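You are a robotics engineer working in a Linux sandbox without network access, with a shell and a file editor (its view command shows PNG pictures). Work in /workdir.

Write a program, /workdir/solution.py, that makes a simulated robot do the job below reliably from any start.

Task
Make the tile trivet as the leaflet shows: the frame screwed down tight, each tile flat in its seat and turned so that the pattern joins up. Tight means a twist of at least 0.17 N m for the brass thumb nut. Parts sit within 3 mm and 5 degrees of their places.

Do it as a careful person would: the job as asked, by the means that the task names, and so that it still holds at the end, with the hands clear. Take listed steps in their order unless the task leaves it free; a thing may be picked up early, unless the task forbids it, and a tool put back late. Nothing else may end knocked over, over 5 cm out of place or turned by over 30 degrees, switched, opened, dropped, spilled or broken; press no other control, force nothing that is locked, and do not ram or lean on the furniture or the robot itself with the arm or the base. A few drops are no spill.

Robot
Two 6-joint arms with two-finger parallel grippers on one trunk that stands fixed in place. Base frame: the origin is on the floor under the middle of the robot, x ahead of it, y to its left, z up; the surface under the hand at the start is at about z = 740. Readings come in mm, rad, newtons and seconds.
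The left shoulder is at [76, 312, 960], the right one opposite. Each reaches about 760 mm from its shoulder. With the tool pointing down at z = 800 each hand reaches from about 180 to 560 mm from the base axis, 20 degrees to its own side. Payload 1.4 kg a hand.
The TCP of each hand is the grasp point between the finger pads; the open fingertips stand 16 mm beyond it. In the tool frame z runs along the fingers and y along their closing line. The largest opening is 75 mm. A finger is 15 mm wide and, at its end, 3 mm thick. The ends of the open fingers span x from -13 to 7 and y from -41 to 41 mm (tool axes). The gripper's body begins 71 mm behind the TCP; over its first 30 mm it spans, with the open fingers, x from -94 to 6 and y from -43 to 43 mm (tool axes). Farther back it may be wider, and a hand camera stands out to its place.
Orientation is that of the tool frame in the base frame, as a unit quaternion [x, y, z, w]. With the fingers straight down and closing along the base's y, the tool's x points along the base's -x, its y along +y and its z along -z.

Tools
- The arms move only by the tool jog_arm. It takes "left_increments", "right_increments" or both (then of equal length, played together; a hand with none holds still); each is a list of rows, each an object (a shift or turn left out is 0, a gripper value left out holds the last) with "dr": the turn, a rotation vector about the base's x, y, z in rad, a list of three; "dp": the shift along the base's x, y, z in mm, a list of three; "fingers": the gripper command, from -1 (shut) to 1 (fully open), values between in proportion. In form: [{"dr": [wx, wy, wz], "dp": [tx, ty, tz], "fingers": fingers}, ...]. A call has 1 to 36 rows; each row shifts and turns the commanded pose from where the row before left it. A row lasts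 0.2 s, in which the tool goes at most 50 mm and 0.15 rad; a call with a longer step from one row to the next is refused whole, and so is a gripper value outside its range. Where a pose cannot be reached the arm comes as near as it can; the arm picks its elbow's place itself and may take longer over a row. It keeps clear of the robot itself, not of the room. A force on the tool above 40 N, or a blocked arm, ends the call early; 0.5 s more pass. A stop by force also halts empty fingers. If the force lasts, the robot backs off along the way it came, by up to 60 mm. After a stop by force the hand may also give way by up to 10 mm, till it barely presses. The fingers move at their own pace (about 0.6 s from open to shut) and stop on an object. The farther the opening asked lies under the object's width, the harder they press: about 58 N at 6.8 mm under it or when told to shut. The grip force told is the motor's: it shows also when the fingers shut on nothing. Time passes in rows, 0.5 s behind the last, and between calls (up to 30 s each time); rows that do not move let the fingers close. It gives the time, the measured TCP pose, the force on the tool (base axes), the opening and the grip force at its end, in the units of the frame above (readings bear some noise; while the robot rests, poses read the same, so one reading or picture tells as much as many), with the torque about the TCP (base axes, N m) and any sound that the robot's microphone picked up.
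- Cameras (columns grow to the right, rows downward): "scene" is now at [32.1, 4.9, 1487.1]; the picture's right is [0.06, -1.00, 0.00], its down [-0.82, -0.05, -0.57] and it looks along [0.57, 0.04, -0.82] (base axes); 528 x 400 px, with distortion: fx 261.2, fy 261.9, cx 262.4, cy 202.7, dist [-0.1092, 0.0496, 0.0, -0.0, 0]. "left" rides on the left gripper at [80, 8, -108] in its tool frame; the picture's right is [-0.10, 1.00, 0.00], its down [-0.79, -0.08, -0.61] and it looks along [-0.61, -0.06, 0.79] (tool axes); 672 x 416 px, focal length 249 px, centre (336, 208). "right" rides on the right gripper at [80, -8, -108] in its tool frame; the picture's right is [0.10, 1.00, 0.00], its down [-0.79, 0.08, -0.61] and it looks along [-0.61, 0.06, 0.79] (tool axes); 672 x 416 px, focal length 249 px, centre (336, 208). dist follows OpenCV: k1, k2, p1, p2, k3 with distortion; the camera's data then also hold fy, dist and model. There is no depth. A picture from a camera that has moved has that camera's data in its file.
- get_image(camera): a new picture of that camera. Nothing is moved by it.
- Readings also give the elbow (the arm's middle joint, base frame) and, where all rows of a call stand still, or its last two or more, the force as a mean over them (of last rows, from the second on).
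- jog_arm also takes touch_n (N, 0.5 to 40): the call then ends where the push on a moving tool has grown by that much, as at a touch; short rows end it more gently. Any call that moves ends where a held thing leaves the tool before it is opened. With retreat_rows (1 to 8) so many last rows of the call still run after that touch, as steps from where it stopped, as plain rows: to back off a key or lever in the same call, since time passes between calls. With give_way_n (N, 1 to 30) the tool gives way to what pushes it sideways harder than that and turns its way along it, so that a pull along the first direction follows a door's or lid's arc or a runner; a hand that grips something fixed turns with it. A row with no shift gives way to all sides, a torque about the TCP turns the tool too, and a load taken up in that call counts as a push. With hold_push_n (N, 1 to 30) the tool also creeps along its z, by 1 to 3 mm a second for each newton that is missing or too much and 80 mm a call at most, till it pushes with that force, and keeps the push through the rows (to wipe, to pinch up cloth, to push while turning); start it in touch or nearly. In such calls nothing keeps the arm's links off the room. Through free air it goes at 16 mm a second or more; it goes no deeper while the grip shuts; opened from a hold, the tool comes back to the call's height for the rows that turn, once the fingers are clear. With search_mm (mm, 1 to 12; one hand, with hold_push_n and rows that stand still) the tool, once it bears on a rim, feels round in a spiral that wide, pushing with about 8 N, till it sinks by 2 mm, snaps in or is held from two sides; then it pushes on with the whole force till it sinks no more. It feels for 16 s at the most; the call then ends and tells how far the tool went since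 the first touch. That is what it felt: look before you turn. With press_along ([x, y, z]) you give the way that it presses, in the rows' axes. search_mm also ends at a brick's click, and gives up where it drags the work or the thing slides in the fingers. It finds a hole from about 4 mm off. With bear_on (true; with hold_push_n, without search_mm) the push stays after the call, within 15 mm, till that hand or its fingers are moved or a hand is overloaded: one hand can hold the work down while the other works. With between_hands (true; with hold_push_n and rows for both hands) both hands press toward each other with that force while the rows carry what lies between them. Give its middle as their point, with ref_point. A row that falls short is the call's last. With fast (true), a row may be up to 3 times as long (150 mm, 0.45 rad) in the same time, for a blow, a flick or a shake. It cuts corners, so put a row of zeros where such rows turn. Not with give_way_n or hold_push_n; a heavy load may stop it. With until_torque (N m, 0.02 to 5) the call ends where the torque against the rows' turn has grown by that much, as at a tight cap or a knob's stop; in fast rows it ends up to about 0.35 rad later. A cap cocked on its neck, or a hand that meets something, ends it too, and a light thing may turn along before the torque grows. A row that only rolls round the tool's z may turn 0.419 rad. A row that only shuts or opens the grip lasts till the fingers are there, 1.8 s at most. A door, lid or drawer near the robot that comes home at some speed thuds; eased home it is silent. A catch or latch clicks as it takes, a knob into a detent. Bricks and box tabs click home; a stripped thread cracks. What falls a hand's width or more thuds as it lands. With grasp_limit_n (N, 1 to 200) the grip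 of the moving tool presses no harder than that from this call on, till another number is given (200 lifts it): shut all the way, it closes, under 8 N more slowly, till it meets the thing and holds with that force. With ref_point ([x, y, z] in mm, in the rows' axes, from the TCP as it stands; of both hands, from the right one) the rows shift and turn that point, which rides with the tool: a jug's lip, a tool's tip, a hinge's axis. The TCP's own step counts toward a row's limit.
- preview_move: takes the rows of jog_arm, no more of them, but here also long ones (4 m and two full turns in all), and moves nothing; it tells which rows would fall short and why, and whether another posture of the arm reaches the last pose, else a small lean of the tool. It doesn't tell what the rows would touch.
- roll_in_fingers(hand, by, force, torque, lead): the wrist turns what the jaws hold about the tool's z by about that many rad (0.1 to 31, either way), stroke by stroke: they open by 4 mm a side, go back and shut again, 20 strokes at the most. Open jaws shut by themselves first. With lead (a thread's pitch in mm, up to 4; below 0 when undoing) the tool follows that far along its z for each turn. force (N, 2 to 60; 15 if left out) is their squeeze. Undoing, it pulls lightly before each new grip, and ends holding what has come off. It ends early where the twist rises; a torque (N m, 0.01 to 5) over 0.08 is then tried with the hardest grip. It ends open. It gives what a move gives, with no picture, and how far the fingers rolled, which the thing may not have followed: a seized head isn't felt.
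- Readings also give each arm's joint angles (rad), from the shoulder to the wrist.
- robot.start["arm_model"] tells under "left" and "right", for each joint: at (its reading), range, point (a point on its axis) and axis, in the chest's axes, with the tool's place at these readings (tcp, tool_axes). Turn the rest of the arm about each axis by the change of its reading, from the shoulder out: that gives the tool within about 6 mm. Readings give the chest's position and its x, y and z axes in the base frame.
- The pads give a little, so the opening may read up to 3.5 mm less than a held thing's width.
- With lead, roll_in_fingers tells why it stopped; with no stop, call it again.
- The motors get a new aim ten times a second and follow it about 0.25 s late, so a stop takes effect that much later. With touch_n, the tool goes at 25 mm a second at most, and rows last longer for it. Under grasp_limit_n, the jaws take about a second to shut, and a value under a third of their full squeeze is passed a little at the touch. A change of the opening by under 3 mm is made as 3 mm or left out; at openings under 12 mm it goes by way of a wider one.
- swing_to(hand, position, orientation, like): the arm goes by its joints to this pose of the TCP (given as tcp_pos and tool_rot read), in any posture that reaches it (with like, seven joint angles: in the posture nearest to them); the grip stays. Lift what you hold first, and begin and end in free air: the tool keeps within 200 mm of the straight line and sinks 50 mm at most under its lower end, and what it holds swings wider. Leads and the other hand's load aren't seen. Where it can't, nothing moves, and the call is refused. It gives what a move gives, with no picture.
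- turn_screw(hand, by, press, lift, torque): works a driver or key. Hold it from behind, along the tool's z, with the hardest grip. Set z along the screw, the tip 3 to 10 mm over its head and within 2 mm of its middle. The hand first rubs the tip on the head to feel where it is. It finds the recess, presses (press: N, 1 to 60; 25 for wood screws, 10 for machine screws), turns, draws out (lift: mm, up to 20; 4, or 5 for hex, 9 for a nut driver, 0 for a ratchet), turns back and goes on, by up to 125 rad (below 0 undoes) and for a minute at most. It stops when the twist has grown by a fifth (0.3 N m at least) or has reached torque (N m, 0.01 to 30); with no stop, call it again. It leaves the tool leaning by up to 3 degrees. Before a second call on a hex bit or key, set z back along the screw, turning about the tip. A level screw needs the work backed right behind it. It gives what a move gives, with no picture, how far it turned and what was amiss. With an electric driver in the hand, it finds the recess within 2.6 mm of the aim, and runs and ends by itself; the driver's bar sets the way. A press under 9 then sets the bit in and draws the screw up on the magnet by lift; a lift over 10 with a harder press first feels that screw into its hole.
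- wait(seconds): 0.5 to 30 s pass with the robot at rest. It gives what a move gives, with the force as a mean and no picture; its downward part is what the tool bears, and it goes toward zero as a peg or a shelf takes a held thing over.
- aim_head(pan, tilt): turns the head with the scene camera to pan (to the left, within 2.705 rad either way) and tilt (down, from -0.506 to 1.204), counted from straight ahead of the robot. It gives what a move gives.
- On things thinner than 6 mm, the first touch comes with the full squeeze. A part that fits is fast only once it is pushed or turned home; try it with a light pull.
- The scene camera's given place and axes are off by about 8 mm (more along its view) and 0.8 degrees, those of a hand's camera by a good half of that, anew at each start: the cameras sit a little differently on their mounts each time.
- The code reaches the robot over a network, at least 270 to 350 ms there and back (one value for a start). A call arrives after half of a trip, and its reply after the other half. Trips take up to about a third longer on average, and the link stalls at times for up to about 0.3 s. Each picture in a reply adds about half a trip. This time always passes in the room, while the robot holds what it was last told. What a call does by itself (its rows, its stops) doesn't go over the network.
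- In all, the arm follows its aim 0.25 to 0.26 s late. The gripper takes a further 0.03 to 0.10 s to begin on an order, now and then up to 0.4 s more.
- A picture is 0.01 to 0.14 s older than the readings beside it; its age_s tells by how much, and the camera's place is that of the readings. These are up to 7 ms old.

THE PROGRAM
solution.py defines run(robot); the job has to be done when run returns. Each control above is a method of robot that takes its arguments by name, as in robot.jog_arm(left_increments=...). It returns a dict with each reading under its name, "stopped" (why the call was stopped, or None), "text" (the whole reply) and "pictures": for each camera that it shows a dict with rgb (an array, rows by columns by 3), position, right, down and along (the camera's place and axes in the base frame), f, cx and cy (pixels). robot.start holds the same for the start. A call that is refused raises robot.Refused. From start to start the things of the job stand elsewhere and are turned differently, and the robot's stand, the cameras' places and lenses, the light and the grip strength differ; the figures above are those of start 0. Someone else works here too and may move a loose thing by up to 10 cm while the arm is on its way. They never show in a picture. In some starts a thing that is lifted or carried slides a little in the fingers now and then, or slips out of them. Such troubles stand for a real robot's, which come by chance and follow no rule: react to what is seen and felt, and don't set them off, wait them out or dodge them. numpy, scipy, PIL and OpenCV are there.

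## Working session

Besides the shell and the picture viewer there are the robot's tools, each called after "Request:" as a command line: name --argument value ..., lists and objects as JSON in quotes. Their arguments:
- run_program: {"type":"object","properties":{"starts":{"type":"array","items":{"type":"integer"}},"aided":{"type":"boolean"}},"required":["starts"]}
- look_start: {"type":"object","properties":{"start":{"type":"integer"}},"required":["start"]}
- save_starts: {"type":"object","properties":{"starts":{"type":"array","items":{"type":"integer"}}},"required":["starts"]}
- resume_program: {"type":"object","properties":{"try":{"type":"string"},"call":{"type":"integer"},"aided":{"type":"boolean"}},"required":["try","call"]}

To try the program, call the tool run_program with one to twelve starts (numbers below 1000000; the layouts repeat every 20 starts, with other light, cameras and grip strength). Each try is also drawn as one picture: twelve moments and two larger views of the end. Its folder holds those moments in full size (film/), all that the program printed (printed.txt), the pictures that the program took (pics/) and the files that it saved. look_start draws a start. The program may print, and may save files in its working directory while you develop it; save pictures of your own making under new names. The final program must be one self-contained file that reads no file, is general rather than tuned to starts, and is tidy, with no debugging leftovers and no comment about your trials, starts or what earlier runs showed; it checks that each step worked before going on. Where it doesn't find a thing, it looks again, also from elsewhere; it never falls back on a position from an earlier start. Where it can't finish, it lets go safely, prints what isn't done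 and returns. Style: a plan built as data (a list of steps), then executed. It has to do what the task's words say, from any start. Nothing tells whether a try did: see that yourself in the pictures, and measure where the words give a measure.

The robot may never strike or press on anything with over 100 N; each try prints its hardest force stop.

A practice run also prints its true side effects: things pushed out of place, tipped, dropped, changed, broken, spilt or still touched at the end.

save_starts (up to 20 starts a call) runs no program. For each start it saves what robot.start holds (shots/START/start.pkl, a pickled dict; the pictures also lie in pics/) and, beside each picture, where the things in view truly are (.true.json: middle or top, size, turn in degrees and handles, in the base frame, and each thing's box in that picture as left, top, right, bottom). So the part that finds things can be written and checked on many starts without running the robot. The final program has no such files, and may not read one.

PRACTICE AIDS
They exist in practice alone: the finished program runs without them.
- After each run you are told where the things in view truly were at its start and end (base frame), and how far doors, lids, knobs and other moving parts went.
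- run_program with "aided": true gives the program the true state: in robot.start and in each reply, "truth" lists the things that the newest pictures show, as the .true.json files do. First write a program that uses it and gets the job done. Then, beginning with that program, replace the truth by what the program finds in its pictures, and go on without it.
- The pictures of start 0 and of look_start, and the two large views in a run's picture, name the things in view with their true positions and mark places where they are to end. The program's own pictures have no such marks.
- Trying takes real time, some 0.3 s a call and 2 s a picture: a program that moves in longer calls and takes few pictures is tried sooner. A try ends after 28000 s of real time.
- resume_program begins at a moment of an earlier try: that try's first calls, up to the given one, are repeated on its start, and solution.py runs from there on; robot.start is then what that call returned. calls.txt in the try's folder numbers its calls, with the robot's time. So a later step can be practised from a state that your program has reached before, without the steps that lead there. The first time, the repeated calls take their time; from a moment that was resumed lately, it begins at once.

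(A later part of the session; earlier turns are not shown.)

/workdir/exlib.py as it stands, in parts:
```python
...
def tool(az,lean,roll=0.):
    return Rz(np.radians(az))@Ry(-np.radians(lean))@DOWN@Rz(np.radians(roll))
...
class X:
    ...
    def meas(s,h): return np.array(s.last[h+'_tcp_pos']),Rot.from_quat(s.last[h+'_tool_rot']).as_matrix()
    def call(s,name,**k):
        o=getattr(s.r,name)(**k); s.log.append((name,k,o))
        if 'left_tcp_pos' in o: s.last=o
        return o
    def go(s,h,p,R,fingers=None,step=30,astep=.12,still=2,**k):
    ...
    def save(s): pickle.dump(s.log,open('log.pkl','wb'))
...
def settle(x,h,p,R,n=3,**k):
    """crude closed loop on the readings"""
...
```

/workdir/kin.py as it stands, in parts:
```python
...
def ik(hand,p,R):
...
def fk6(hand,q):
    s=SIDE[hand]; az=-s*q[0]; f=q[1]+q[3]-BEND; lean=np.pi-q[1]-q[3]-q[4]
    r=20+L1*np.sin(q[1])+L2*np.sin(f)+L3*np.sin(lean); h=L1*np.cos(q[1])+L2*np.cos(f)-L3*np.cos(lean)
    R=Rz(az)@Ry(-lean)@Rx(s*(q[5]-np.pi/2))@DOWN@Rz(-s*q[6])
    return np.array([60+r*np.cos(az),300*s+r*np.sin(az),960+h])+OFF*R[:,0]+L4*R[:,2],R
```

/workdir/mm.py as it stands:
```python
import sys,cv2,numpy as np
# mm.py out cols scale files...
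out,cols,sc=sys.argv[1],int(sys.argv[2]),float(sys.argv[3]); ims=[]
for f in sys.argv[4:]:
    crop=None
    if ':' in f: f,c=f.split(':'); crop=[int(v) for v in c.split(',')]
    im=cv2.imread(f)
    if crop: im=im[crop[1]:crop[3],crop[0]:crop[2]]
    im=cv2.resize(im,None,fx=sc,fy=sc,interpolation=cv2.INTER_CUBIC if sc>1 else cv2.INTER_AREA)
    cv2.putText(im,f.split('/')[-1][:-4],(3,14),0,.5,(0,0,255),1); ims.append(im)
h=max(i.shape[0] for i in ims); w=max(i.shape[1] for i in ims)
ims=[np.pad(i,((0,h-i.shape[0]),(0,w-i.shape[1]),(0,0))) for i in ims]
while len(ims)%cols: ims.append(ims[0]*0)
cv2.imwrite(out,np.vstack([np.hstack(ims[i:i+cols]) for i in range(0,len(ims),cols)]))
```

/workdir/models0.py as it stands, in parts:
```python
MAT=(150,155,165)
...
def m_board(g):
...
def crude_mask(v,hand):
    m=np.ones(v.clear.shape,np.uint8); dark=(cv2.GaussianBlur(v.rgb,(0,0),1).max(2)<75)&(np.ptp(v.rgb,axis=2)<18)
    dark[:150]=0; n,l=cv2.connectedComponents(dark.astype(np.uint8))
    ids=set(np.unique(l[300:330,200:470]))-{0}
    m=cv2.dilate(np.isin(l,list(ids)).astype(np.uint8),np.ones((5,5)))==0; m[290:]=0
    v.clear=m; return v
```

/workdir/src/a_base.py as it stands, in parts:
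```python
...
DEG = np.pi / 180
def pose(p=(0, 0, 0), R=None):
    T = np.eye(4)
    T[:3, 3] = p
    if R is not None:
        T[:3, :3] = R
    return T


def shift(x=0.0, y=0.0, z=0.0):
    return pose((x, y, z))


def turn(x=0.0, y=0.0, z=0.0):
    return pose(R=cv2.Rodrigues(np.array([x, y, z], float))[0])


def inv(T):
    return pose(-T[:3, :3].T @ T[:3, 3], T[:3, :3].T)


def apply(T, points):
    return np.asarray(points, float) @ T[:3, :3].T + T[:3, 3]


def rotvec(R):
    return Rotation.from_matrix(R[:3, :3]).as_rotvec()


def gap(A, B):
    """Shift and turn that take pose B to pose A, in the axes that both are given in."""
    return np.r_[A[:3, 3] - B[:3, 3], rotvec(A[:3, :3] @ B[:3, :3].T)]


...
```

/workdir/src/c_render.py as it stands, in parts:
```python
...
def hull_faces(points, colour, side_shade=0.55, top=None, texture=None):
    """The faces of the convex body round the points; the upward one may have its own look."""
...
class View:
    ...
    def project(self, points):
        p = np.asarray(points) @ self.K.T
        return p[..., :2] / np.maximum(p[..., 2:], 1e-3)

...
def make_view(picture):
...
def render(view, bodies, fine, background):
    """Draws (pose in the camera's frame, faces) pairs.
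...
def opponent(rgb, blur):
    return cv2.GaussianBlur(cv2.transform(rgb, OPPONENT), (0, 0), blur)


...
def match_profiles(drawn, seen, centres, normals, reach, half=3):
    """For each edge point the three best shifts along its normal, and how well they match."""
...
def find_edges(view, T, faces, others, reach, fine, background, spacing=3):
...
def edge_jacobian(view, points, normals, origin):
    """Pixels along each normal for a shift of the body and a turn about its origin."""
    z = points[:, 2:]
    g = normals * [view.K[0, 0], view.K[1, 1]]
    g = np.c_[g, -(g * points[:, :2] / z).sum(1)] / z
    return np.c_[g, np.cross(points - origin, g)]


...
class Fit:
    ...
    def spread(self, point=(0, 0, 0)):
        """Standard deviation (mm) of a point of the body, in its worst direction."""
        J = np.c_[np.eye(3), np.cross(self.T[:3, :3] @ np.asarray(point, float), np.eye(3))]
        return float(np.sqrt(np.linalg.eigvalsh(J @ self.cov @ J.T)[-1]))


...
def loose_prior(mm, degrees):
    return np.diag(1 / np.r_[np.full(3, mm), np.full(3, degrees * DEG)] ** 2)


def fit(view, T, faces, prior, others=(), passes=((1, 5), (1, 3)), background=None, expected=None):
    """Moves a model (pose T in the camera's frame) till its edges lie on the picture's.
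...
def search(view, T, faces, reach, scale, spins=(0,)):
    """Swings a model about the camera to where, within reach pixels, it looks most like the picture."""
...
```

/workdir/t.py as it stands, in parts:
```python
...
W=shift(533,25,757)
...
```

```bash
cd /workdir
sed -i 's/W=shift(533,35,757)/W=shift(533,25,757)/; s/if len(its.get(name,\[\]))<4: print/if 0: print/' t.py; python3 t.py; cat > t2.py <<'E'
exec(open('src/a_base.py').read()+open('src/c_render.py').read()+open('models0.py').read()+open('calib.py').read())
import pickle,time,kin
np.set_printoptions(precision=2,suppress=True,linewidth=150)
G,_=pickle.load(open('cal1.pkl','rb')); B=m_board(G); W=shift(533,25,757)
rec=pickle.load(open('runs/004_start0/rec.pkl','rb')); out=[]; last={}
for i,(h,q,o,pic) in enumerate(rec):
    if pic is None: continue
    v=crude_mask(make_view(pic),0); T=inv(v.camera)@W
    T=search(v,T,B,48,4,spins=np.radians([-4,0,4]))
    f=fit(v,T,B,loose_prior(20,5),passes=((4,5),(2,6),(2,4),(1,4),(1,3)))
    true=W@inv(f.T); tool=pose(o[h+'_tcp_pos'],Rotation.from_quat(o[h+'_tool_rot']).as_matrix())
    d=gap(true@inv(v.camera)@tool,tool)
    if i%93<70 and i%8==2 or i%93>=70: print(i%93,h,'%.2f'%f.agree,d[:3],d[3:]/DEG)
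E
python3 t2.py
```

```text
{'edge': 19, 'middle': 7, 'corner': 5, 'light': 16, 'dark': 14}
edge 19 agree 0.977 {'th': 11.17, 'r1': 32.73, 'r2': 71.59, 'r3': 75.21, 'ea': -18.65, 'eb': 17.05, 'ew': 8.16, 'ed': 8.47, 'edr': 3.89, 'lp': 0.94}
   last step {'th': -0.0, 'r1': 0.0, 'r2': 0.01, 'r3': 0.01, 'ea': 0.05, 'eb': -0.03, 'ew': -0.02, 'ed': 0.01, 'edr': -0.0, 'lp': -0.07}
corner 5 agree 0.987 {'r2': 70.99, 'r3': 74.47, 'ca': 36.64, 'cb': 73.03, 'cw': 12.03, 'cc': 78.36, 'cd': 107.14, 'cx': 5.77}
   last step {'r2': 0.0, 'r3': -0.01, 'ca': 0.08, 'cb': -0.02, 'cw': 0.01, 'cc': -0.12, 'cd': 0.01, 'cx': 0.01}
middle 7 agree 0.988 {'mg': 24.62, 'ma': 3.56, 'mb': 22.11, 'mw': 4.21, 'mc': 5.02, 'md': 17.7, 'mx': 2.55, 'my': 4.5, 'mch': 1.58}
   last step {'mg': -0.0, 'ma': -0.0, 'mb': -0.0, 'mw': 0.0, 'mc': -0.01, 'md': 0.01, 'mx': 0.0, 'my': -0.0, 'mch': -0.01}
light 16 agree 0.758 {'rw': 12.22, 'rh': 11.25, 'lap': 78.07, 'laph': 5.56, 'hole': 90.79, 'holer': 3.64}
   last step {'rw': 0.01, 'rh': -0.09, 'lap': -0.04, 'laph': -0.09, 'hole': -0.03, 'holer': 0.01}
2 left 0.99 [-0.55  0.37  0.57] [ 1.25 -1.23  0.33]
10 left 0.98 [0.73 2.   0.49] [ 1.26 -1.3   0.42]
18 left 0.98 [-0.61 -0.35  0.14] [ 1.35 -1.31  0.11]
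26 left 0.99 [-0.66  0.17  1.06] [ 1.49 -1.42  0.27]
34 left 0.99 [-1.14 -0.05  1.01] [ 1.54 -1.27  0.28]
42 left 0.98 [0.31 2.38 0.86] [ 1.47 -1.18  0.49]
50 left 1.00 [ 0.85  2.16 -0.48] [ 1.31 -1.15  0.41]
58 left 0.98 [ 0.78  2.15 -1.01] [ 1.33 -1.22  0.38]
66 left 0.99 [-0.99 -0.29 -0.08] [ 1.45 -1.29  0.21]
70 left 0.99 [-0.01  1.65  0.24] [ 1.49 -1.28  0.47]
71 left 0.97 [-0.62  1.12  0.8 ] [ 1.59 -1.14  0.4 ]
72 left 0.99 [-0.15  1.4   0.36] [ 1.48 -1.29  0.41]
73 left 1.00 [-0.11  1.87 -1.  ] [ 1.54 -1.13  0.46]
74 left 0.99 [0.47 2.41 0.11] [ 1.46 -1.26  0.55]
75 left 0.98 [0.63 2.03 0.87] [ 1.47 -1.35  0.48]
76 left 0.98 [ 0.12  2.16 -0.25] [ 1.51 -1.27  0.49]
77 left 0.99 [ 0.34  1.95 -0.18] [ 1.52 -1.28  0.41]
78 left 0.98 [ 0.12  2.06 -0.38] [ 1.51 -1.24  0.47]
79 left 0.98 [0.04 2.29 0.16] [ 1.52 -1.22  0.56]
80 left 0.99 [ 0.13  1.43 -0.12] [ 1.51 -1.27  0.46]
81 left 0.98 [ 0.85  2.06 -0.19] [ 1.44 -1.36  0.48]
82 left 1.00 [ 0.02  1.95 -0.1 ] [ 1.52 -1.18  0.43]
83 left 0.99 [-0.27  1.46  0.34] [ 1.5  -1.18  0.52]
84 left 0.99 [ 0.15  1.77 -0.02] [ 1.52 -1.27  0.53]
85 left 0.99 [-0.14  0.69  0.23] [ 1.23 -1.16  0.41]
86 left 0.99 [-0.17  1.02 -0.29] [ 1.54 -1.28  0.44]
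87 left 0.98 [ 0.02  1.04 -0.69] [ 1.56 -1.29  0.44]
88 left 0.99 [-0.75 -0.25 -0.66] [ 1.27 -1.13  0.3 ]
89 left 1.00 [-0.34  0.51 -0.22] [ 1.3  -1.2   0.18]
90 left 1.00 [-0.24  0.27 -0.26] [ 1.26 -1.17  0.36]
91 left 0.98 [-0.39  0.07 -0.02] [ 1.29 -1.15  0.38]
92 left 0.99 [-0.04  0.66 -0.27] [ 1.34 -1.16  0.22]
69 right 0.90 [ 1.69 -3.43 -9.17] [-3.42  1.2  -0.2 ]
70 right 0.97 [ 0.06 -1.15 -9.19] [-3.35  1.3  -0.03]
71 right 0.96 [-0.35 -0.66 -9.18] [-3.21  1.45 -0.08]
72 right 0.95 [ 1.41 -2.81 -9.12] [-3.3   1.33 -0.34]
73 right 0.95 [  0.37  -2.45 -10.87] [-3.39  1.44 -0.25]
74 right 0.95 [ 1.02 -2.79 -9.37] [-3.31  1.32 -0.32]
75 right 0.95 [ 1.27 -3.07 -8.22] [-3.31  1.29 -0.24]
76 right 0.96 [  0.62  -2.74 -10.06] [-3.37  1.4  -0.21]
77 right 0.94 [ 0.77 -3.45 -9.49] [-3.31  1.37 -0.1 ]
78 right 0.95 [  0.66  -3.31 -10.2 ] [-3.35  1.4  -0.18]
79 right 0.97 [  0.79  -2.86 -10.51] [-3.34  1.46 -0.28]
80 right 0.96 [  0.62  -3.35 -10.06] [-3.36  1.41 -0.26]
81 right 0.94 [ 1.25 -2.63 -9.98] [-3.27  1.16 -0.12]
82 right 0.96 [ 0.44 -2.56 -9.74] [-3.36  1.4  -0.08]
83 right 0.94 [  0.7   -2.93 -10.74] [-3.35  1.49 -0.33]
84 right 0.95 [  0.83  -2.36 -10.67] [-3.34  1.35 -0.26]
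85 right 0.94 [  1.05  -2.04 -10.03] [-3.02  1.44 -0.22]
86 right 0.96 [  0.92  -3.12 -10.65] [-3.39  1.34 -0.27]
87 right 0.93 [  0.98  -2.82 -10.93] [-3.35  1.32 -0.25]
88 right 0.93 [  0.43  -1.45 -10.32] [-3.06  1.5  -0.18]
89 right 0.93 [  0.85  -2.22 -10.64] [-3.05  1.5  -0.13]
90 right 0.95 [  0.34  -1.67 -10.35] [-3.08  1.53 -0.19]
91 right 0.97 [  0.3   -1.81 -10.13] [-3.1   1.48 -0.22]
92 right 0.95 [  0.39  -2.08 -10.27] [-3.13  1.48 -0.09]Traceback (most recent call last):
  File "/workdir/t.py", line 30, in <module>
    calibrate(G,'nut',its['nut'],['nh','nc','ncr','nb'],prior=pr,minagree=.5)
                      ~~~^^^^^^^
KeyError: 'nut'
```

```bash
cd /workdir
cat > t.py <<'E'
exec(open('src/a_base.py').read())
import pickle,kin
np.set_printoptions(precision=3,suppress=True,linewidth=150)
rec=pickle.load(open('runs/004_start0/rec.pkl','rb')); J6=[0,1,3,4,5,6]
def F(h,q): return pose(*kin.fk6(h,q))
for hand in ['left','right']:
  E=[];Tq=[]
  for h,q,o,pic in rec:
    if h!=hand: continue
    qr=np.array(o[h+'_joint angles']); T=F(h,qr)
    J=np.array([gap(F(h,qr+1e-5*np.eye(7)[j]),T)/1e-5 for j in J6]).T; J[:3]/=1000
    Tq.append(J.T@np.r_[o[h+'_contact_force'],o[h+'_wrist_torque']]); E.append((q-qr)[J6])
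  E=np.array(E);Tq=np.array(Tq)
  print(hand,[ (np.polyfit(E[:,j],Tq[:,j],1).round(2).tolist(),round(np.corrcoef(E[:,j],Tq[:,j])[0,1],2)) for j in range(6)])
for h in ['left','right']:
  L=[]
  for s in range(20):
    d=pickle.load(open(f'shots/{s}/start.pkl','rb')); p=d['pictures'][h]
    m=d['arm_model'][h]
    T=pose(np.array(m['tcp'])+[0,0,960],Rotation.from_matrix(np.array(m['tool_axes']).T).as_matrix())
    C=pose(p['position'],np.column_stack([p['right'],p['down'],p['along']]))
    X=inv(T)@C; L.append(np.r_[X[:3,3],rotvec(X),p['f'],p['cx']])
  print(h,np.mean(L,0),np.std(L,0))
E
python3 t.py; cat > ex4.py <<'E'
def run(robot):
    x=X(robot)
    x.go('left',[420,330,1000],tool(0,60))
    for g in [1,.5,0,-.5,-1]:
        x.go('left',*x.cmd['left'],fingers=g,still=3); x.pic('left'); print(x.last['left_opening'])
    x.go('right',[420,-330,1000],tool(0,60))
    for g in [1,.5,0,-.5,-1]:
        x.go('right',*x.cmd['right'],fingers=g,still=3); x.pic('right'); print(x.last['right_opening'])
    x.go('left',[350,20,930],tool(0,10),fingers=1)
    for p,R in [([350,-70,960],tool(90,45)),([330,-60,930],tool(90,35)),([310,-110,1020],tool(90,65))]:
        settle(x,'right',p,R,1); x.pic('right')
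    x.go('right',[300,-400,950],tool(0,0),fingers=1)
    x.go('left',[330,200,800],tool(0,0),fingers=-1)
    o=x.go('left',[330,200,720],tool(0,0),step=4,touch_n=4); print(o['text'])
    for i in range(2):
        o=x.call('jog_arm',left_increments=[{'dp':[0,0,0]}]); print(x.meas('left')[0],o['left_contact_force'])
    for d in [[0,0,50],[0,0,50],[0,0,-40],[0,0,-30]]:
        o=x.call('jog_arm',left_increments=[{'dp':(np.array(d)/10).tolist()}]*10); print(d,x.meas('left')[0],o['left_contact_force'])
    for z in (850,880,850):
        o=x.call('swing_to',hand='left',position=[330,200,z],orientation=[0,1,0,0]); print(o['time_s'],x.meas('left')[0],o['left_contact_force'],o['text'][-200:])
    for d in [[0,0,40],[0,0,-40]]:
        o=x.call('jog_arm',left_increments=[{'dp':(np.array(d)/10).tolist()}]*10); print(d,x.meas('left')[0],o['left_contact_force'])
    for d in [[330,0,0],[-330,0,0]]:
        o=x.call('jog_arm',left_increments=[{'dp':(np.array(d)/10).tolist()}]*10); print(d,x.meas('left')[0],o['left_joint angles'],o['stopped'],o['text'][-400:])
    x.save()
E
cat kin.py exlib.py ex4.py > solution.py
```

```text
left [([-18.72, -0.04], np.float64(-0.4)), ([11.08, 0.03], np.float64(0.33)), ([-90.55, -0.14], np.float64(-0.74)), ([-41.33, -0.04], np.float64(-0.8)), ([-0.22, 0.0], np.float64(-0.04)), ([-3.33, -0.0], np.float64(-0.81))]
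right [([-29.05, 0.05], np.float64(-0.62)), ([13.8, 0.18], np.float64(0.4)), ([-83.91, -0.12], np.float64(-0.63)), ([-40.13, -0.08], np.float64(-0.68)), ([1.1, 0.0], np.float64(0.18)), ([2.34, 0.01], np.float64(0.37))]
left [  79.852    7.825 -107.54    -0.497   -0.547    1.602  249.4    336.   ] [0.571 0.255 0.382 0.001 0.001 0.001 0.    0.   ]
right [  79.719   -8.106 -107.655   -0.534   -0.484    1.416  249.4    336.   ] [0.643 0.795 0.201 0.001 0.001 0.001 0.    0.   ]
```

Request:
run_program --starts '[0]' --aided true

```text
start 0: the program ran to its end; ended at 84 s after 48 calls; force stops 0; side effects: none; picture: runs/006_start0/film.png
truly, at the start (base frame, mm): light frame rail middle [533.0, -143.0, 760.0], turned 0.0 degrees; light frame rail middle [533.0, -255.0, 760.0], turned 0.0 degrees; dark frame rail middle [533.0, -199.0, 760.0], turned 0.0 degrees; dark frame rail middle [533.0, -311.0, 760.0], turned 0.0 degrees; middle tile middle [466.0, 195.0, 754.0], turned 91.0 degrees; edge tile middle [364.0, 341.0, 746.0], turned -4.0 degrees; edge tile middle [505.0, 303.0, 754.0], turned -94.0 degrees; edge tile middle [530.0, 208.0, 754.0], turned -178.0 degrees; edge tile middle [631.0, 179.0, 754.0], turned -75.0 degrees; corner tile middle [528.0, 480.0, 752.0], turned -139.0 degrees; corner tile middle [490.0, 392.0, 754.0], turned -80.0 degrees; corner tile middle [691.0, 287.0, 754.0], turned 180.0 degrees; corner tile middle [574.0, 368.0, 754.0], turned -9.0 degrees; brass thumb nut middle [441.0, -407.0, 756.0], turned -55.0 degrees; brass thumb nut middle [512.0, -416.0, 756.0], turned 60.0 degrees; brass thumb nut middle [590.0, -398.0, 756.0], turned 38.0 degrees
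truly, at the end (base frame, mm): light frame rail middle [533.0, -143.0, 760.0], turned 0.0 degrees; light frame rail middle [533.0, -255.0, 760.0], turned 0.0 degrees; dark frame rail middle [533.0, -199.0, 760.0], turned 0.0 degrees; dark frame rail middle [533.0, -311.0, 760.0], turned 0.0 degrees; middle tile middle [466.0, 195.0, 754.0], turned 91.0 degrees; edge tile middle [505.0, 303.0, 754.0], turned -94.0 degrees; edge tile middle [530.0, 208.0, 754.0], turned -178.0 degrees; edge tile middle [631.0, 179.0, 754.0], turned -75.0 degrees; corner tile middle [528.0, 480.0, 752.0], turned -139.0 degrees; corner tile middle [490.0, 392.0, 754.0], turned -80.0 degrees; corner tile middle [691.0, 287.0, 754.0], turned 180.0 degrees; corner tile middle [574.0, 368.0, 754.0], turned -9.0 degrees; brass thumb nut middle [441.0, -407.0, 756.0], turned -55.0 degrees; brass thumb nut middle [512.0, -416.0, 756.0], turned 60.0 degrees; brass thumb nut middle [590.0, -398.0, 756.0], turned 38.0 degrees; brass thumb nut middle [678.0, -418.0, 756.0], turned 6.0 degrees
0.0, 1.745, 1.262, 1.529, -0.374]
right_elbow: [94.1, -312.0, 1224.0]
left joints allow a turn about the tool's z of: [2.443, -1.745]
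chest position: [-0.1, -0.0, 960.0]
chest axes: [[1.0, 0.0, 0.0], [0.0, 1.0, 0.0], [0.0, 0.0, 1.0]]
head pan, tilt: [0.063, 0.958]
stopped in row 16 (left hand): the force on the tool changed by as much as was asked; the commanded pose now lies on the row's line, as far along as the tool got
[334.8 200.3 756.1] [-0.5, -0.3, 1.2]
[334.8 200.3 756.1] [0.4, -0.4, 0.1]
[0, 0, 50] [327.7 202.5 793.3] [-0.4, -0.4, -2.8]
[0, 0, 50] [329.9 202.1 843.1] [0.1, 0.2, -2.3]
[0, 0, -40] [337.6 199.8 825.2] [0.7, 0.0, 2.6]
[0, 0, -30] [338.8 199.  795.2] [-0.1, 0.4, 1.7]
70.8 [335.2 200.6 840.6] [-0.2, 0.4, -0.6] 745, 1.262, 1.529, -0.374]
right_elbow: [94.1, -312.0, 1224.0]
chest position: [-0.1, -0.0, 960.0]
chest axes: [[1.0, 0.0, 0.0001], [0.0, 1.0, 0.0], [-0.0001, 0.0, 1.0]]
head pan, tilt: [0.063, 0.958]
71.9 [331.9 201.7 867.8] [0.2, -0.5, -1.3] 0.0, 1.745, 1.262, 1.529, -0.374]
right_elbow: [94.1, -312.0, 1224.0]
chest position: [-0.1, -0.0, 960.0]
chest axes: [[1.0, 0.0, 0.0], [0.0, 1.0, 0.0], [0.0, 0.0, 1.0]]
head pan, tilt: [0.063, 0.958]
73.0 [330.1 202.4 860.6] [0.1, 0.1, 1.5] 0.0, 1.745, 1.262, 1.529, -0.374]
right_elbow: [94.1, -312.0, 1224.0]
chest position: [-0.1, -0.0, 960.0]
chest axes: [[1.0, 0.0, 0.0], [0.0, 1.0, 0.0], [0.0, 0.0, 1.0]]
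head pan, tilt: [0.063, 0.958]
[0, 0, 40] [327.6 203.3 876.6] [-0.4, -0.1, -1.9]
[0, 0, -40] [331.9 201.5 859.5] [-0.4, -0.3, 1.1]
[330, 0, 0] [533.3 199.  857.2] [0.197, 1.251, 0.0, 0.333, 1.513, 1.588, 0.208] None  [-0.8, 1.3, 0.7]
right_wrist_torque: [0.02, -0.01, 0.0]
right_opening: 75.0
right_finger_force: 0.0
right_joint angles: [-0.339, 0.061, 0.0, 1.745, 1.262, 1.529, -0.374]
right_elbow: [94.1, -312.0, 1224.0]
left joints allow a turn about the tool's z of: [2.269, -1.92]
chest position: [-0.1, -0.0, 960.0]
chest axes: [[1.0, 0.0, 0.0], [0.0, 1.0, 0.0], [0.0, 0.0, 1.0]]
head pan, tilt: [0.063, 0.958]
[-330, 0, 0] [196.6 204.1 852.1] [0.503, -0.098, 0.0, 2.456, 0.805, 1.583, 0.48] None 0.0, -0.9, -1.0]
right_wrist_torque: [0.02, 0.01, 0.01]
right_opening: 75.0
right_finger_force: 0.1
right_joint angles: [-0.339, 0.061, 0.0, 1.745, 1.262, 1.529, -0.374]
right_elbow: [94.1, -312.0, 1224.0]
left joints allow a turn about the tool's z of: [2.793, -1.571]
chest position: [-0.1, -0.0, 960.0]
chest axes: [[1.0, 0.0, 0.0], [0.0, 1.0, 0.0], [0.0, 0.0, 1.0]]
head pan, tilt: [0.063, 0.958]
```

```bash
cd /workdir
P=runs/006_start0/pics; ls $P/*.png | tr '\n' ' '; F=($(ls $P/*.png | grep -v 000_)); head -22 runs/006_start0/printed.txt | grep -v cmd | tr '\n' ' '; python3 mm.py v/a.png 3 1.25 ${F[5]}:120,150,550,416 ${F[7]}:120,150,550,416 ${F[9]}:120,150,550,416 ${F[10]}:120,0,550,266 ${F[11]}:120,0,550,266 ${F[12]}:120,0,550,266
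```

```text
runs/006_start0/pics/000_left.png runs/006_start0/pics/000_right.png runs/006_start0/pics/000_scene.png runs/006_start0/pics/003_left.png runs/006_start0/pics/006_left.png runs/006_start0/pics/008_left.png runs/006_start0/pics/010_left.png runs/006_start0/pics/013_left.png runs/006_start0/pics/017_right.png runs/006_start0/pics/019_right.png runs/006_start0/pics/021_right.png runs/006_start0/pics/024_right.png runs/006_start0/pics/026_right.png runs/006_start0/pics/032_right.png runs/006_start0/pics/035_right.png runs/006_start0/pics/039_right.png 75.0 56.1 38.1 18.9 0.0 75.0 56.1 38.1 18.9 0.0 
```

View /workdir/v/a.png

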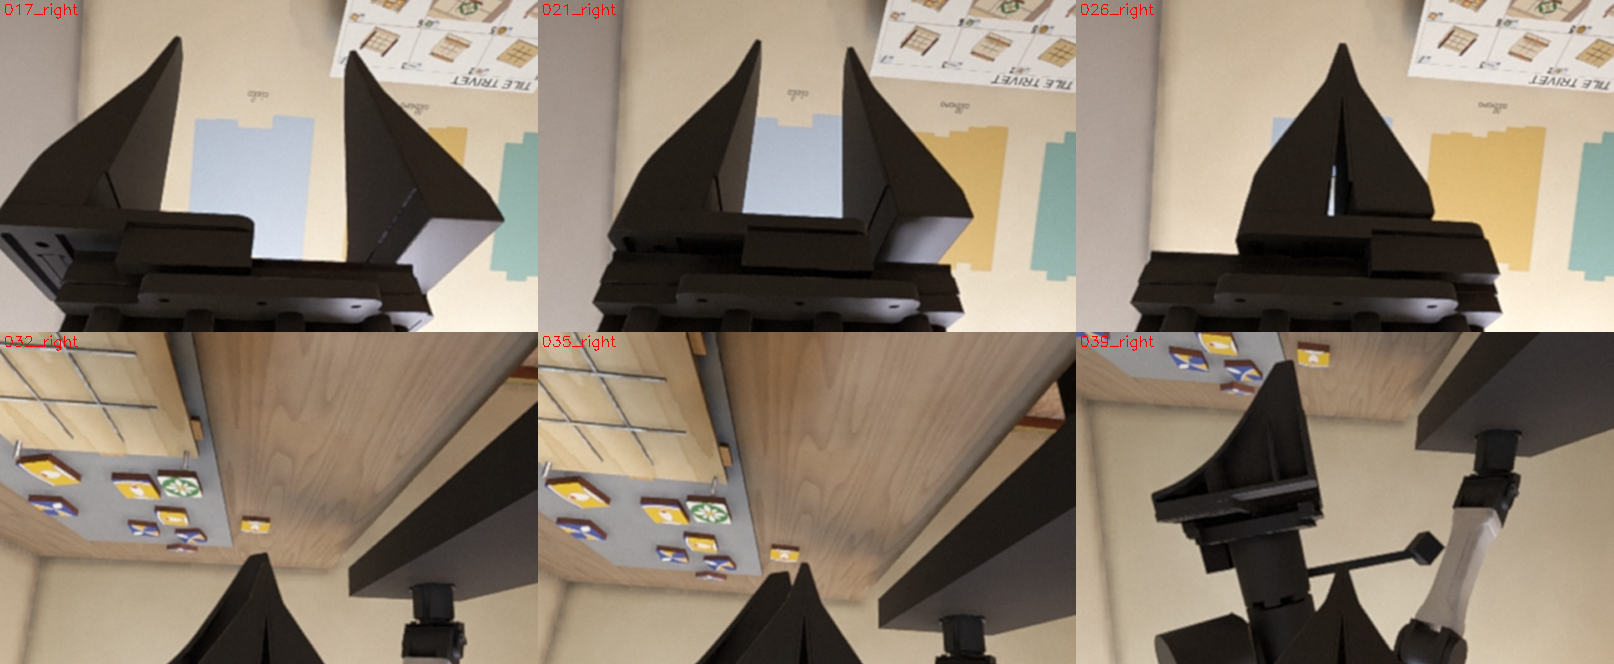

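```bash
cd /workdir; cat > t.py <<'E'
exec(open('src/a_base.py').read()+open('src/c_render.py').read()+open('models0.py').read())
import pickle
np.set_printoptions(precision=1,suppress=True,linewidth=150)
L=pickle.load(open('runs/006_start0/log.pkl','rb'))
pics=[(k['camera'],o['pictures'][k['camera']],L[i-1][2]) for i,(n,k,o) in enumerate(L) if n=='get_image']
h,p,o=pics[-1]; v=make_view(p)
T=pose(o['left_tcp_pos'],Rotation.from_quat(o['left_tool_rot']).as_matrix()); C=inv(v.camera)@T
X,Z=np.meshgrid(np.arange(-110,110,.25),np.arange(-140,40,.25))
uv=v.project(apply(C,np.stack([X,X*0-39,Z],-1))).astype('f4')
a=cv2.remap((v.rgb/255)**.55*255,uv,None,cv2.INTER_CUBIC).clip(0,255).astype(np.uint8)[:,:,::-1].copy()
a[::40,::4]=(0,0,255);a[::4,::40]=(0,0,255)
ims=[]
for k in (5,9):
    b=(make_view(pics[k][1]).rgb/255)**.55*255
    b=cv2.resize(b[170:230,230:450],None,fx=3.3,fy=6,interpolation=cv2.INTER_CUBIC); ims.append(b.clip(0,255).astype(np.uint8)[:,:,::-1])
cv2.imwrite('v/a.png',np.hstack([a,np.vstack(ims)]))
# silhouettes: sub-pixel left/right borders per row, at two openings, triangulated along the closing line
def runs(v,row):
    g=v.rgb[row].mean(1); m=g<90; e=np.nonzero(m[1:]!=m[:-1])[0]
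    return np.array([x+(90-g[x])/(g[x+1]-g[x]) for x in e if 100<x<560])
for h,k in (('left',0),('right',5)):
    for row in (178,182,186,190,195,200,215,230,250,270,290):
        print(h,row,runs(make_view(pics[k][1]),row),runs(make_view(pics[k+2][1]),row),runs(make_view(pics[k+4][1]),row))
E
python3 t.py
```

```text
left 178 [145.9 147.9 166.2 167.7 398.2 405.7] [144.7 146.1 165.2 166.3 365.6 370.3] [143.9 145.8 164.3 165.8]
left 182 [166.2 167.6 397.7 408.9] [145.5 146.5 164.9 166.5 365.8 372.6] [164.4 166.  328.5 335.4]
left 186 [263.3 268.1 397.4 412. ] [293.4 299.4 366.  375. ] [327.  336.9]
left 190 [260.2 269.5 397.4 415.3] [262.7 263.3 290.8 300.1 366.6 377.3] [248.8 249.2 262.7 263.1 325.5 338.2]
left 195 [256.7 270.7 397.9 419.3] [236.9 237.2 287.8 301.4 366.7 380.2] [323.7 339.9]
left 200 [252.8 272.  398.3 423.4] [285.1 301.9 367.4 383. ] [321.9 341.5]
left 215 [240.9 272.5 400.2 441.8] [275.7 302.7 368.6 396.6] [314.2 350. ]
left 230 [225.8 273.1 401.9 461.2] [261.9 303.1 369.9 411.8] [303.3 361.7]
left 250 [204.1 272.2 405.  486.3] [243.7 302.8 372.5 432.3] [288.7 377.3]
left 270 [183.  271.9 408.1 505.9] [225.6 302.8 375.  449.8] [274.  391.4]
left 290 [162.3 271.  411.6 519.2] [208.9 302.7 377.7 459.7] [262.  398.2]
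right 178 [416.9 417.1] [417.6 418.4] [417.7 418.3]
right 182 [257.2 264.1 412.9 413.5] [293.8 296.7 413.7 415.2 437.6 438.1] [413.9 415.1 437.9 438. ]
right 186 [253.9 264.4 409.6 410.4] [291.2 297.7 410.9 411.2] [329.9 335.7]
right 190 [250.6 264.7] [288.6 297.5 367.1 372.7 429.6 430.6] [328.4 337.2 429.9 430.2]
right 195 [246.4 265.2 398.6 406.8] [285.6 297.3 366.1 375.4] [326.5 338.9]
right 200 [242.1 264.5 397.4 410.3] [282.6 297.2 365.2 378. ] [324.7 340.5]
right 215 [226.4 262.9 395.5 420.9] [271.9 296.1 364.3 385.8] [318.7 345.5]
right 230 [207.1 261.1 395.4 434.3] [256.  294.5 363.5 397.3] [307.1 355. ]
right 250 [180.4 257.6 395.5 454.7] [235.1 292.  363.4 414.5] [291.3 368.6]
right 270 [155.5 254.4 396.3 475.6] [214.5 289.3 363.5 432.1] [275.6 381.9]
right 290 [138.6 251.3 396.6 495.6] [199.4 286.4 363.5 449.2] [262.5 324.5 326.9 395.5]
```

View /workdir/v/a.png

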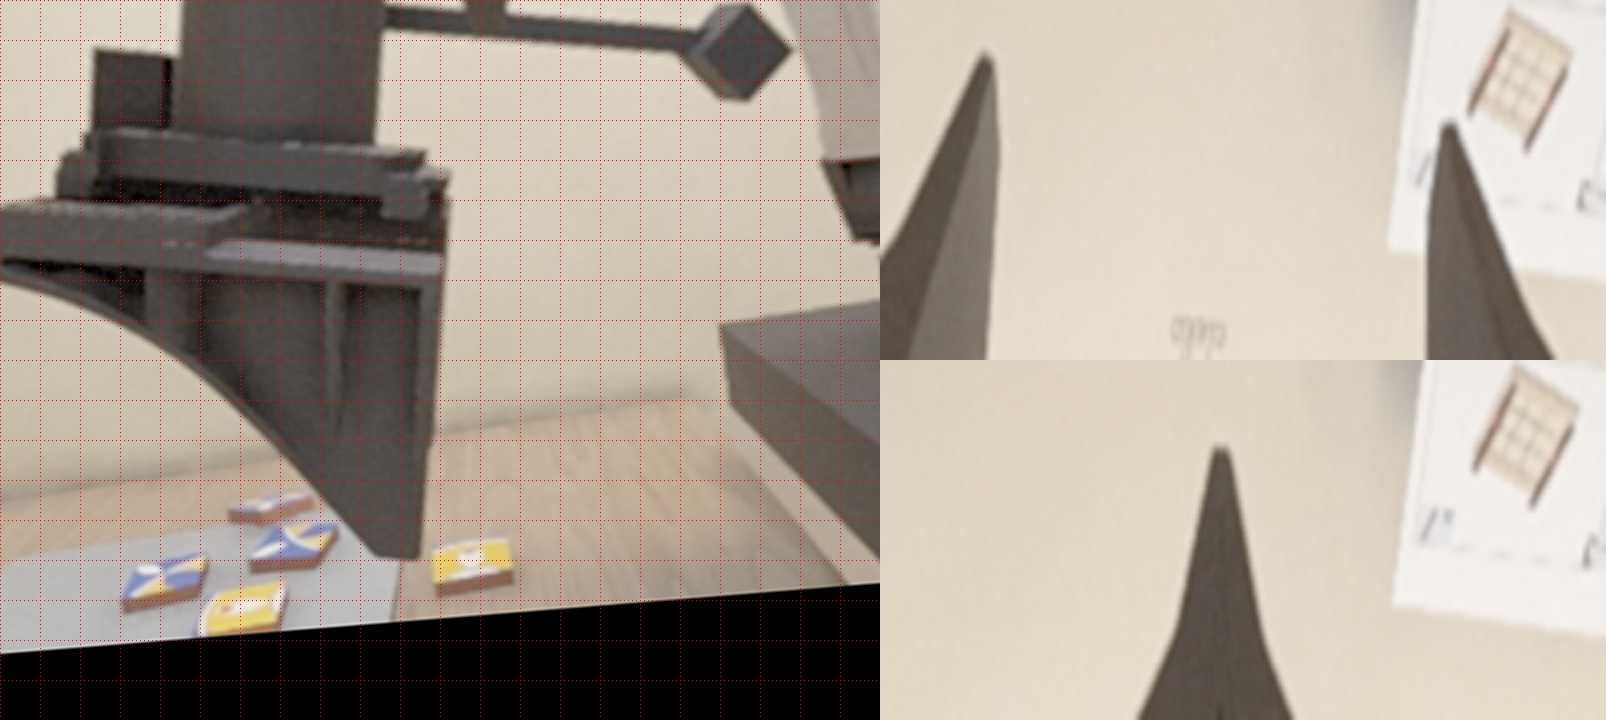

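```bash
cd /workdir
cat > t.py <<'E'
exec(open('src/a_base.py').read()+open('src/c_render.py').read()+open('models0.py').read()+open('calib.py').read())
import pickle,kin
np.set_printoptions(precision=2,suppress=True,linewidth=150)
L=pickle.load(open('runs/006_start0/log.pkl','rb'))
pics=[(k['camera'],o['pictures'][k['camera']],L[i-1][2]) for i,(n,k,o) in enumerate(L) if n=='get_image'][:10]
F=dict(t0=1.4,t1=6.5,t2=23,i1=.3,i2=1,x1=-32,x2=-70,n1=6,n2=6,z1=-16,x0=-5,b1=3,b2=10)
def fing(g,o):
    f=[]
    secs=[(16,g['x0'],6,0,g['t0'],g['t0']),(g['z1'],g['x1'],g['n1'],g['i1'],g['t1'],g['b1']),(-57,g['x2'],g['n2'],g['i2'],g['t2'],g['b2'])]
    for s in(-1,1):
        P=[[(x,s*(o/2+t),z) for x,t in((a,i),(b,i),(b,t),(a,tb))] for z,a,b,i,t,tb in secs]
        for k in(0,1): f+=hull_faces(P[k]+P[k+1],(35,32,32),side_shade=1)
    return f
items=[]
for h,p,o in pics:
    v=make_view(p); v.clear[270:]=False
    T=inv(v.camera)@pose(o[h+'_tcp_pos'],Rotation.from_quat(o[h+'_tool_rot']).as_matrix())
    M=fing(F,o[h+'_opening']); f=fit(v,T,M,loose_prior(5,.5),passes=((2,8),(1,5),(1,3)))
    items.append([v,f.T,T,o[h+'_opening']])
# joint calibration over openings
params=['t0','t1','t2','i1','i2','x1','x2','z1']
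for it in range(6):
    A=np.eye(len(params))*.5;b=np.zeros(len(params))
    for item in items:
        v,T,T0,o=item; M=fing(F,o); pr=loose_prior(5,.4); f=fit(v,T,M,pr,expected=T0); item[1]=T=f.T
        e=find_edges(v,T,M,(),4,3,MAT,2); d0=opponent(render(v,[(T,M)],3,MAT)[0],.9); D=[]
        for p in params:
            s,sc=match_profiles(d0,opponent(render(v,[(T,fing(dict(F,**{p:F[p]+.5}),o))],3,MAT)[0],.9),e.pixels,e.normals,3); D.append(s[:,0]/.5)
        w=e.scores[:,0]**4*np.exp(-e.shifts[:,0]**2/6); r=e.shifts[:,0]
        J=np.c_[edge_jacobian(v,e.points,e.normals,T[:3,3]),np.array(D).T]; H=(J.T*w)@J; g=J.T@(w*r); H[:6,:6]+=pr; g[:6]+=pr@gap(T0,T)
        S=H[6:,:6]@np.linalg.inv(H[:6,:6]); A+=H[6:,6:]-S@H[:6,6:]; b+=g[6:]-S@g[:6]
        if it==5: print(o,'%.2f'%f.agree,f.count,gap(inv(T0)@T,np.eye(4))*[1,1,1,57,57,57],'tip',(inv(T0)@T@shift(6,0,16))[:3,3], '%.2f'%f.spread((6,0,16)))
    for p,x in zip(params,np.clip(np.linalg.solve(A,b),-3,3)): F[p]=round(float(F[p]+x),2)
print(F)
pickle.dump(F,open('calF.pkl','wb'))
for h in('left','right'):
  out=[]
  for s in range(20):
    d=pickle.load(open(f'shots/{s}/start.pkl','rb')); v=make_view(d['pictures'][h]); v.clear[270:]=False
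    T=inv(v.camera)@pose(d[h+'_tcp_pos'],Rotation.from_quat(d[h+'_tool_rot']).as_matrix()); M=fing(F,75)
    f=fit(v,search(v,T,M,24,2),M,loose_prior(5,.5),passes=((2,6),(1,5),(1,3)),expected=T)
    out.append(np.r_[(inv(T)@f.T@shift(6,0,16))[:3,3],rotvec(inv(T)@f.T)*57,f.agree])
  print(h,np.mean(out,0),np.std(out,0),np.min(out,0)[-1])
E
python3 t.py
```

```text
75.0 0.96 228 [ 0.93 -1.92  0.38 -0.06 -0.09  0.09] tip [ 6.9  -1.9  16.39] 0.21
56.1 0.99 209 [ 1.15 -1.69  0.34  0.13 -0.08  0.2 ] tip [ 7.12 -1.71 16.35] 0.28
38.1 0.99 194 [ 0.98 -1.82  0.32  0.11 -0.04  0.28] tip [ 6.97 -1.82 16.33] 0.41
18.9 0.98 188 [ 2.22 -1.55 -1.07  0.16 -0.07  0.2 ] tip [ 8.2  -1.57 14.94] 0.75
0.0 0.94 105 [-4.73 -2.57  7.36 -0.06  0.08 -0.04] tip [ 1.3  -2.55 23.35] 2.78
75.0 0.99 192 [ 0.8  -3.31 -6.15  0.24 -0.47  0.02] tip [ 6.67 -3.37  9.9 ] 0.21
56.1 1.00 198 [ 0.99 -3.33 -6.15  0.06 -0.47 -0.24] tip [ 6.86 -3.37  9.9 ] 0.25
38.1 0.99 193 [ 1.08 -3.58 -6.38  0.02 -0.4  -0.08] tip [ 6.97 -3.59  9.66] 0.35
18.9 1.00 176 [ 2.26 -3.81 -7.85  0.05 -0.35 -0.15] tip [ 8.16 -3.84  8.19] 0.65
0.0 0.89 127 [-6.93 -3.19  3.44  0.14 -0.05  0.05] tip [-0.94 -3.22 19.44] 2.62
{'t0': 1.92, 't1': 7.36, 't2': 25.76, 'i1': 0.73, 'i2': 2.85, 'x1': -31.53, 'x2': -69.35, 'n1': 6, 'n2': 6, 'z1': -12.91, 'x0': -5, 'b1': 3, 'b2': 10}
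left [ 5.25  0.09 15.72 -0.01 -0.18 -0.16  0.95] [3.25 2.58 4.98 0.19 0.25 0.15 0.03] 0.8888888888888888
right [ 6.97 -1.56 17.13  0.16 -0.04  0.16  0.92] [4.33 2.88 4.77 0.17 0.23 0.27 0.03] 0.8863636363636364
```

```bash
cd /workdir; cat > t2.py <<'E'
exec(open('src/a_base.py').read()+open('src/c_render.py').read()+open('models0.py').read()+open('calib.py').read())
import pickle,time,kin
np.set_printoptions(precision=2,suppress=True,linewidth=150)
G,_=pickle.load(open('cal1.pkl','rb')); B=m_board(G); W=shift(533,25,757)
data={}
for run in ['003_start0','005_start20','006_start0']:
  L=pickle.load(open(f'runs/{run}/log.pkl','rb'))
  for i,(n,k,o) in enumerate(L):
    if n!='get_image' or k['camera']=='scene': continue
    h=k['camera']; v=crude_mask(make_view(o['pictures'][h]),0); T=inv(v.camera)@W
    T=search(v,T,B,48,4,spins=np.radians([-4,0,4]))
    f=fit(v,T,B,loose_prior(20,5),passes=((4,5),(2,6),(2,4),(1,4),(1,3)))
    r=L[i-1][2]; tool=pose(r[h+'_tcp_pos'],Rotation.from_quat(r[h+'_tool_rot']).as_matrix())
    if f.agree>.8 and f.count>400: data.setdefault((run[4:],h),[]).append((kin.ik(h,tool[:3,3],tool[:3,:3])[0],inv(tool)@v.camera,f))
def model_(h,q,x,mount):
    q=q.copy(); J=[0,1,3,4,5,6]; q[J]+=x[:6]
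    f=q[1]+q[3]-kin.BEND
    q[1]+=x[6]*(.55*np.sin(q[1])+.45*np.sin(f)); q[3]+=x[7]*np.sin(f)
    return shift(*x[8:11])@pose(*kin.fk6(h,q))@mount@turn(*x[11:14])@shift(*x[14:17])
sig=np.r_[[.04]*6,.02,.02,[2]*3,[.008]*3,[4]*3]
for (run,h),D in data.items():
    def res(x,raw=False):
        r=[]
        for q,m,f in D:
            d=gap(inv(model_(h,q,x,m))@W,f.T); C=f.cov+np.diag(np.r_[[1.]*3,[.003]*3]**2)
            r.append(d if raw else np.linalg.solve(np.linalg.cholesky(C),d))
        return np.array(r) if raw else np.r_[np.ravel(r),x/sig]
    x=least_squares(res,np.zeros(17)).x; r=res(x,True)
    print(run,h,len(D),'off',x[:6]/DEG,'sag',x[6:8]/DEG,'base',x[8:11],'mount',x[11:14]/DEG,x[14:],'\n    rms',np.sqrt((r**2).mean(0))*[1,1,1,57,57,57])
E
python3 t2.py
```

```text
start0 left 7 off [-0.05  0.09 -0.17  0.02  0.99  0.04] sag [0.22 0.13] base [-0.95  0.86 -0.63] mount [-0.76  0.57  0.55] [-3.09  1.5  -1.17] 
    rms [0.75 1.03 0.62 0.15 0.11 0.11]
start0 right 5 off [ 0.38  3.3  -0.59  1.63  2.08  0.37] sag [-1.7  -0.58] base [ 3.38  1.08 -2.11] mount [ 0.23  0.05 -0.06] [ 3.12  3.35 -1.62] 
    rms [0.66 1.29 0.7  0.16 0.12 0.15]
start20 left 9 off [ 0.38 -0.84  0.56 -0.4   1.93 -0.08] sag [ 1.   -0.32] base [-0.11 -1.48 -0.27] mount [-0.27 -0.1   0.15] [-6.01  2.   -5.15] 
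    rms [0.94 1.2  0.57 0.2  0.14 0.16]
start20 right 6 off [-0.09  1.02 -1.14  2.87  2.29 -0.53] sag [ 0.02 -0.14] base [ 3.49  1.52 -0.71] mount [0.38 0.02 0.01] [-0.83  0.14 -1.08] 
    rms [1.81 0.67 0.84 0.06 0.14 0.15]
```

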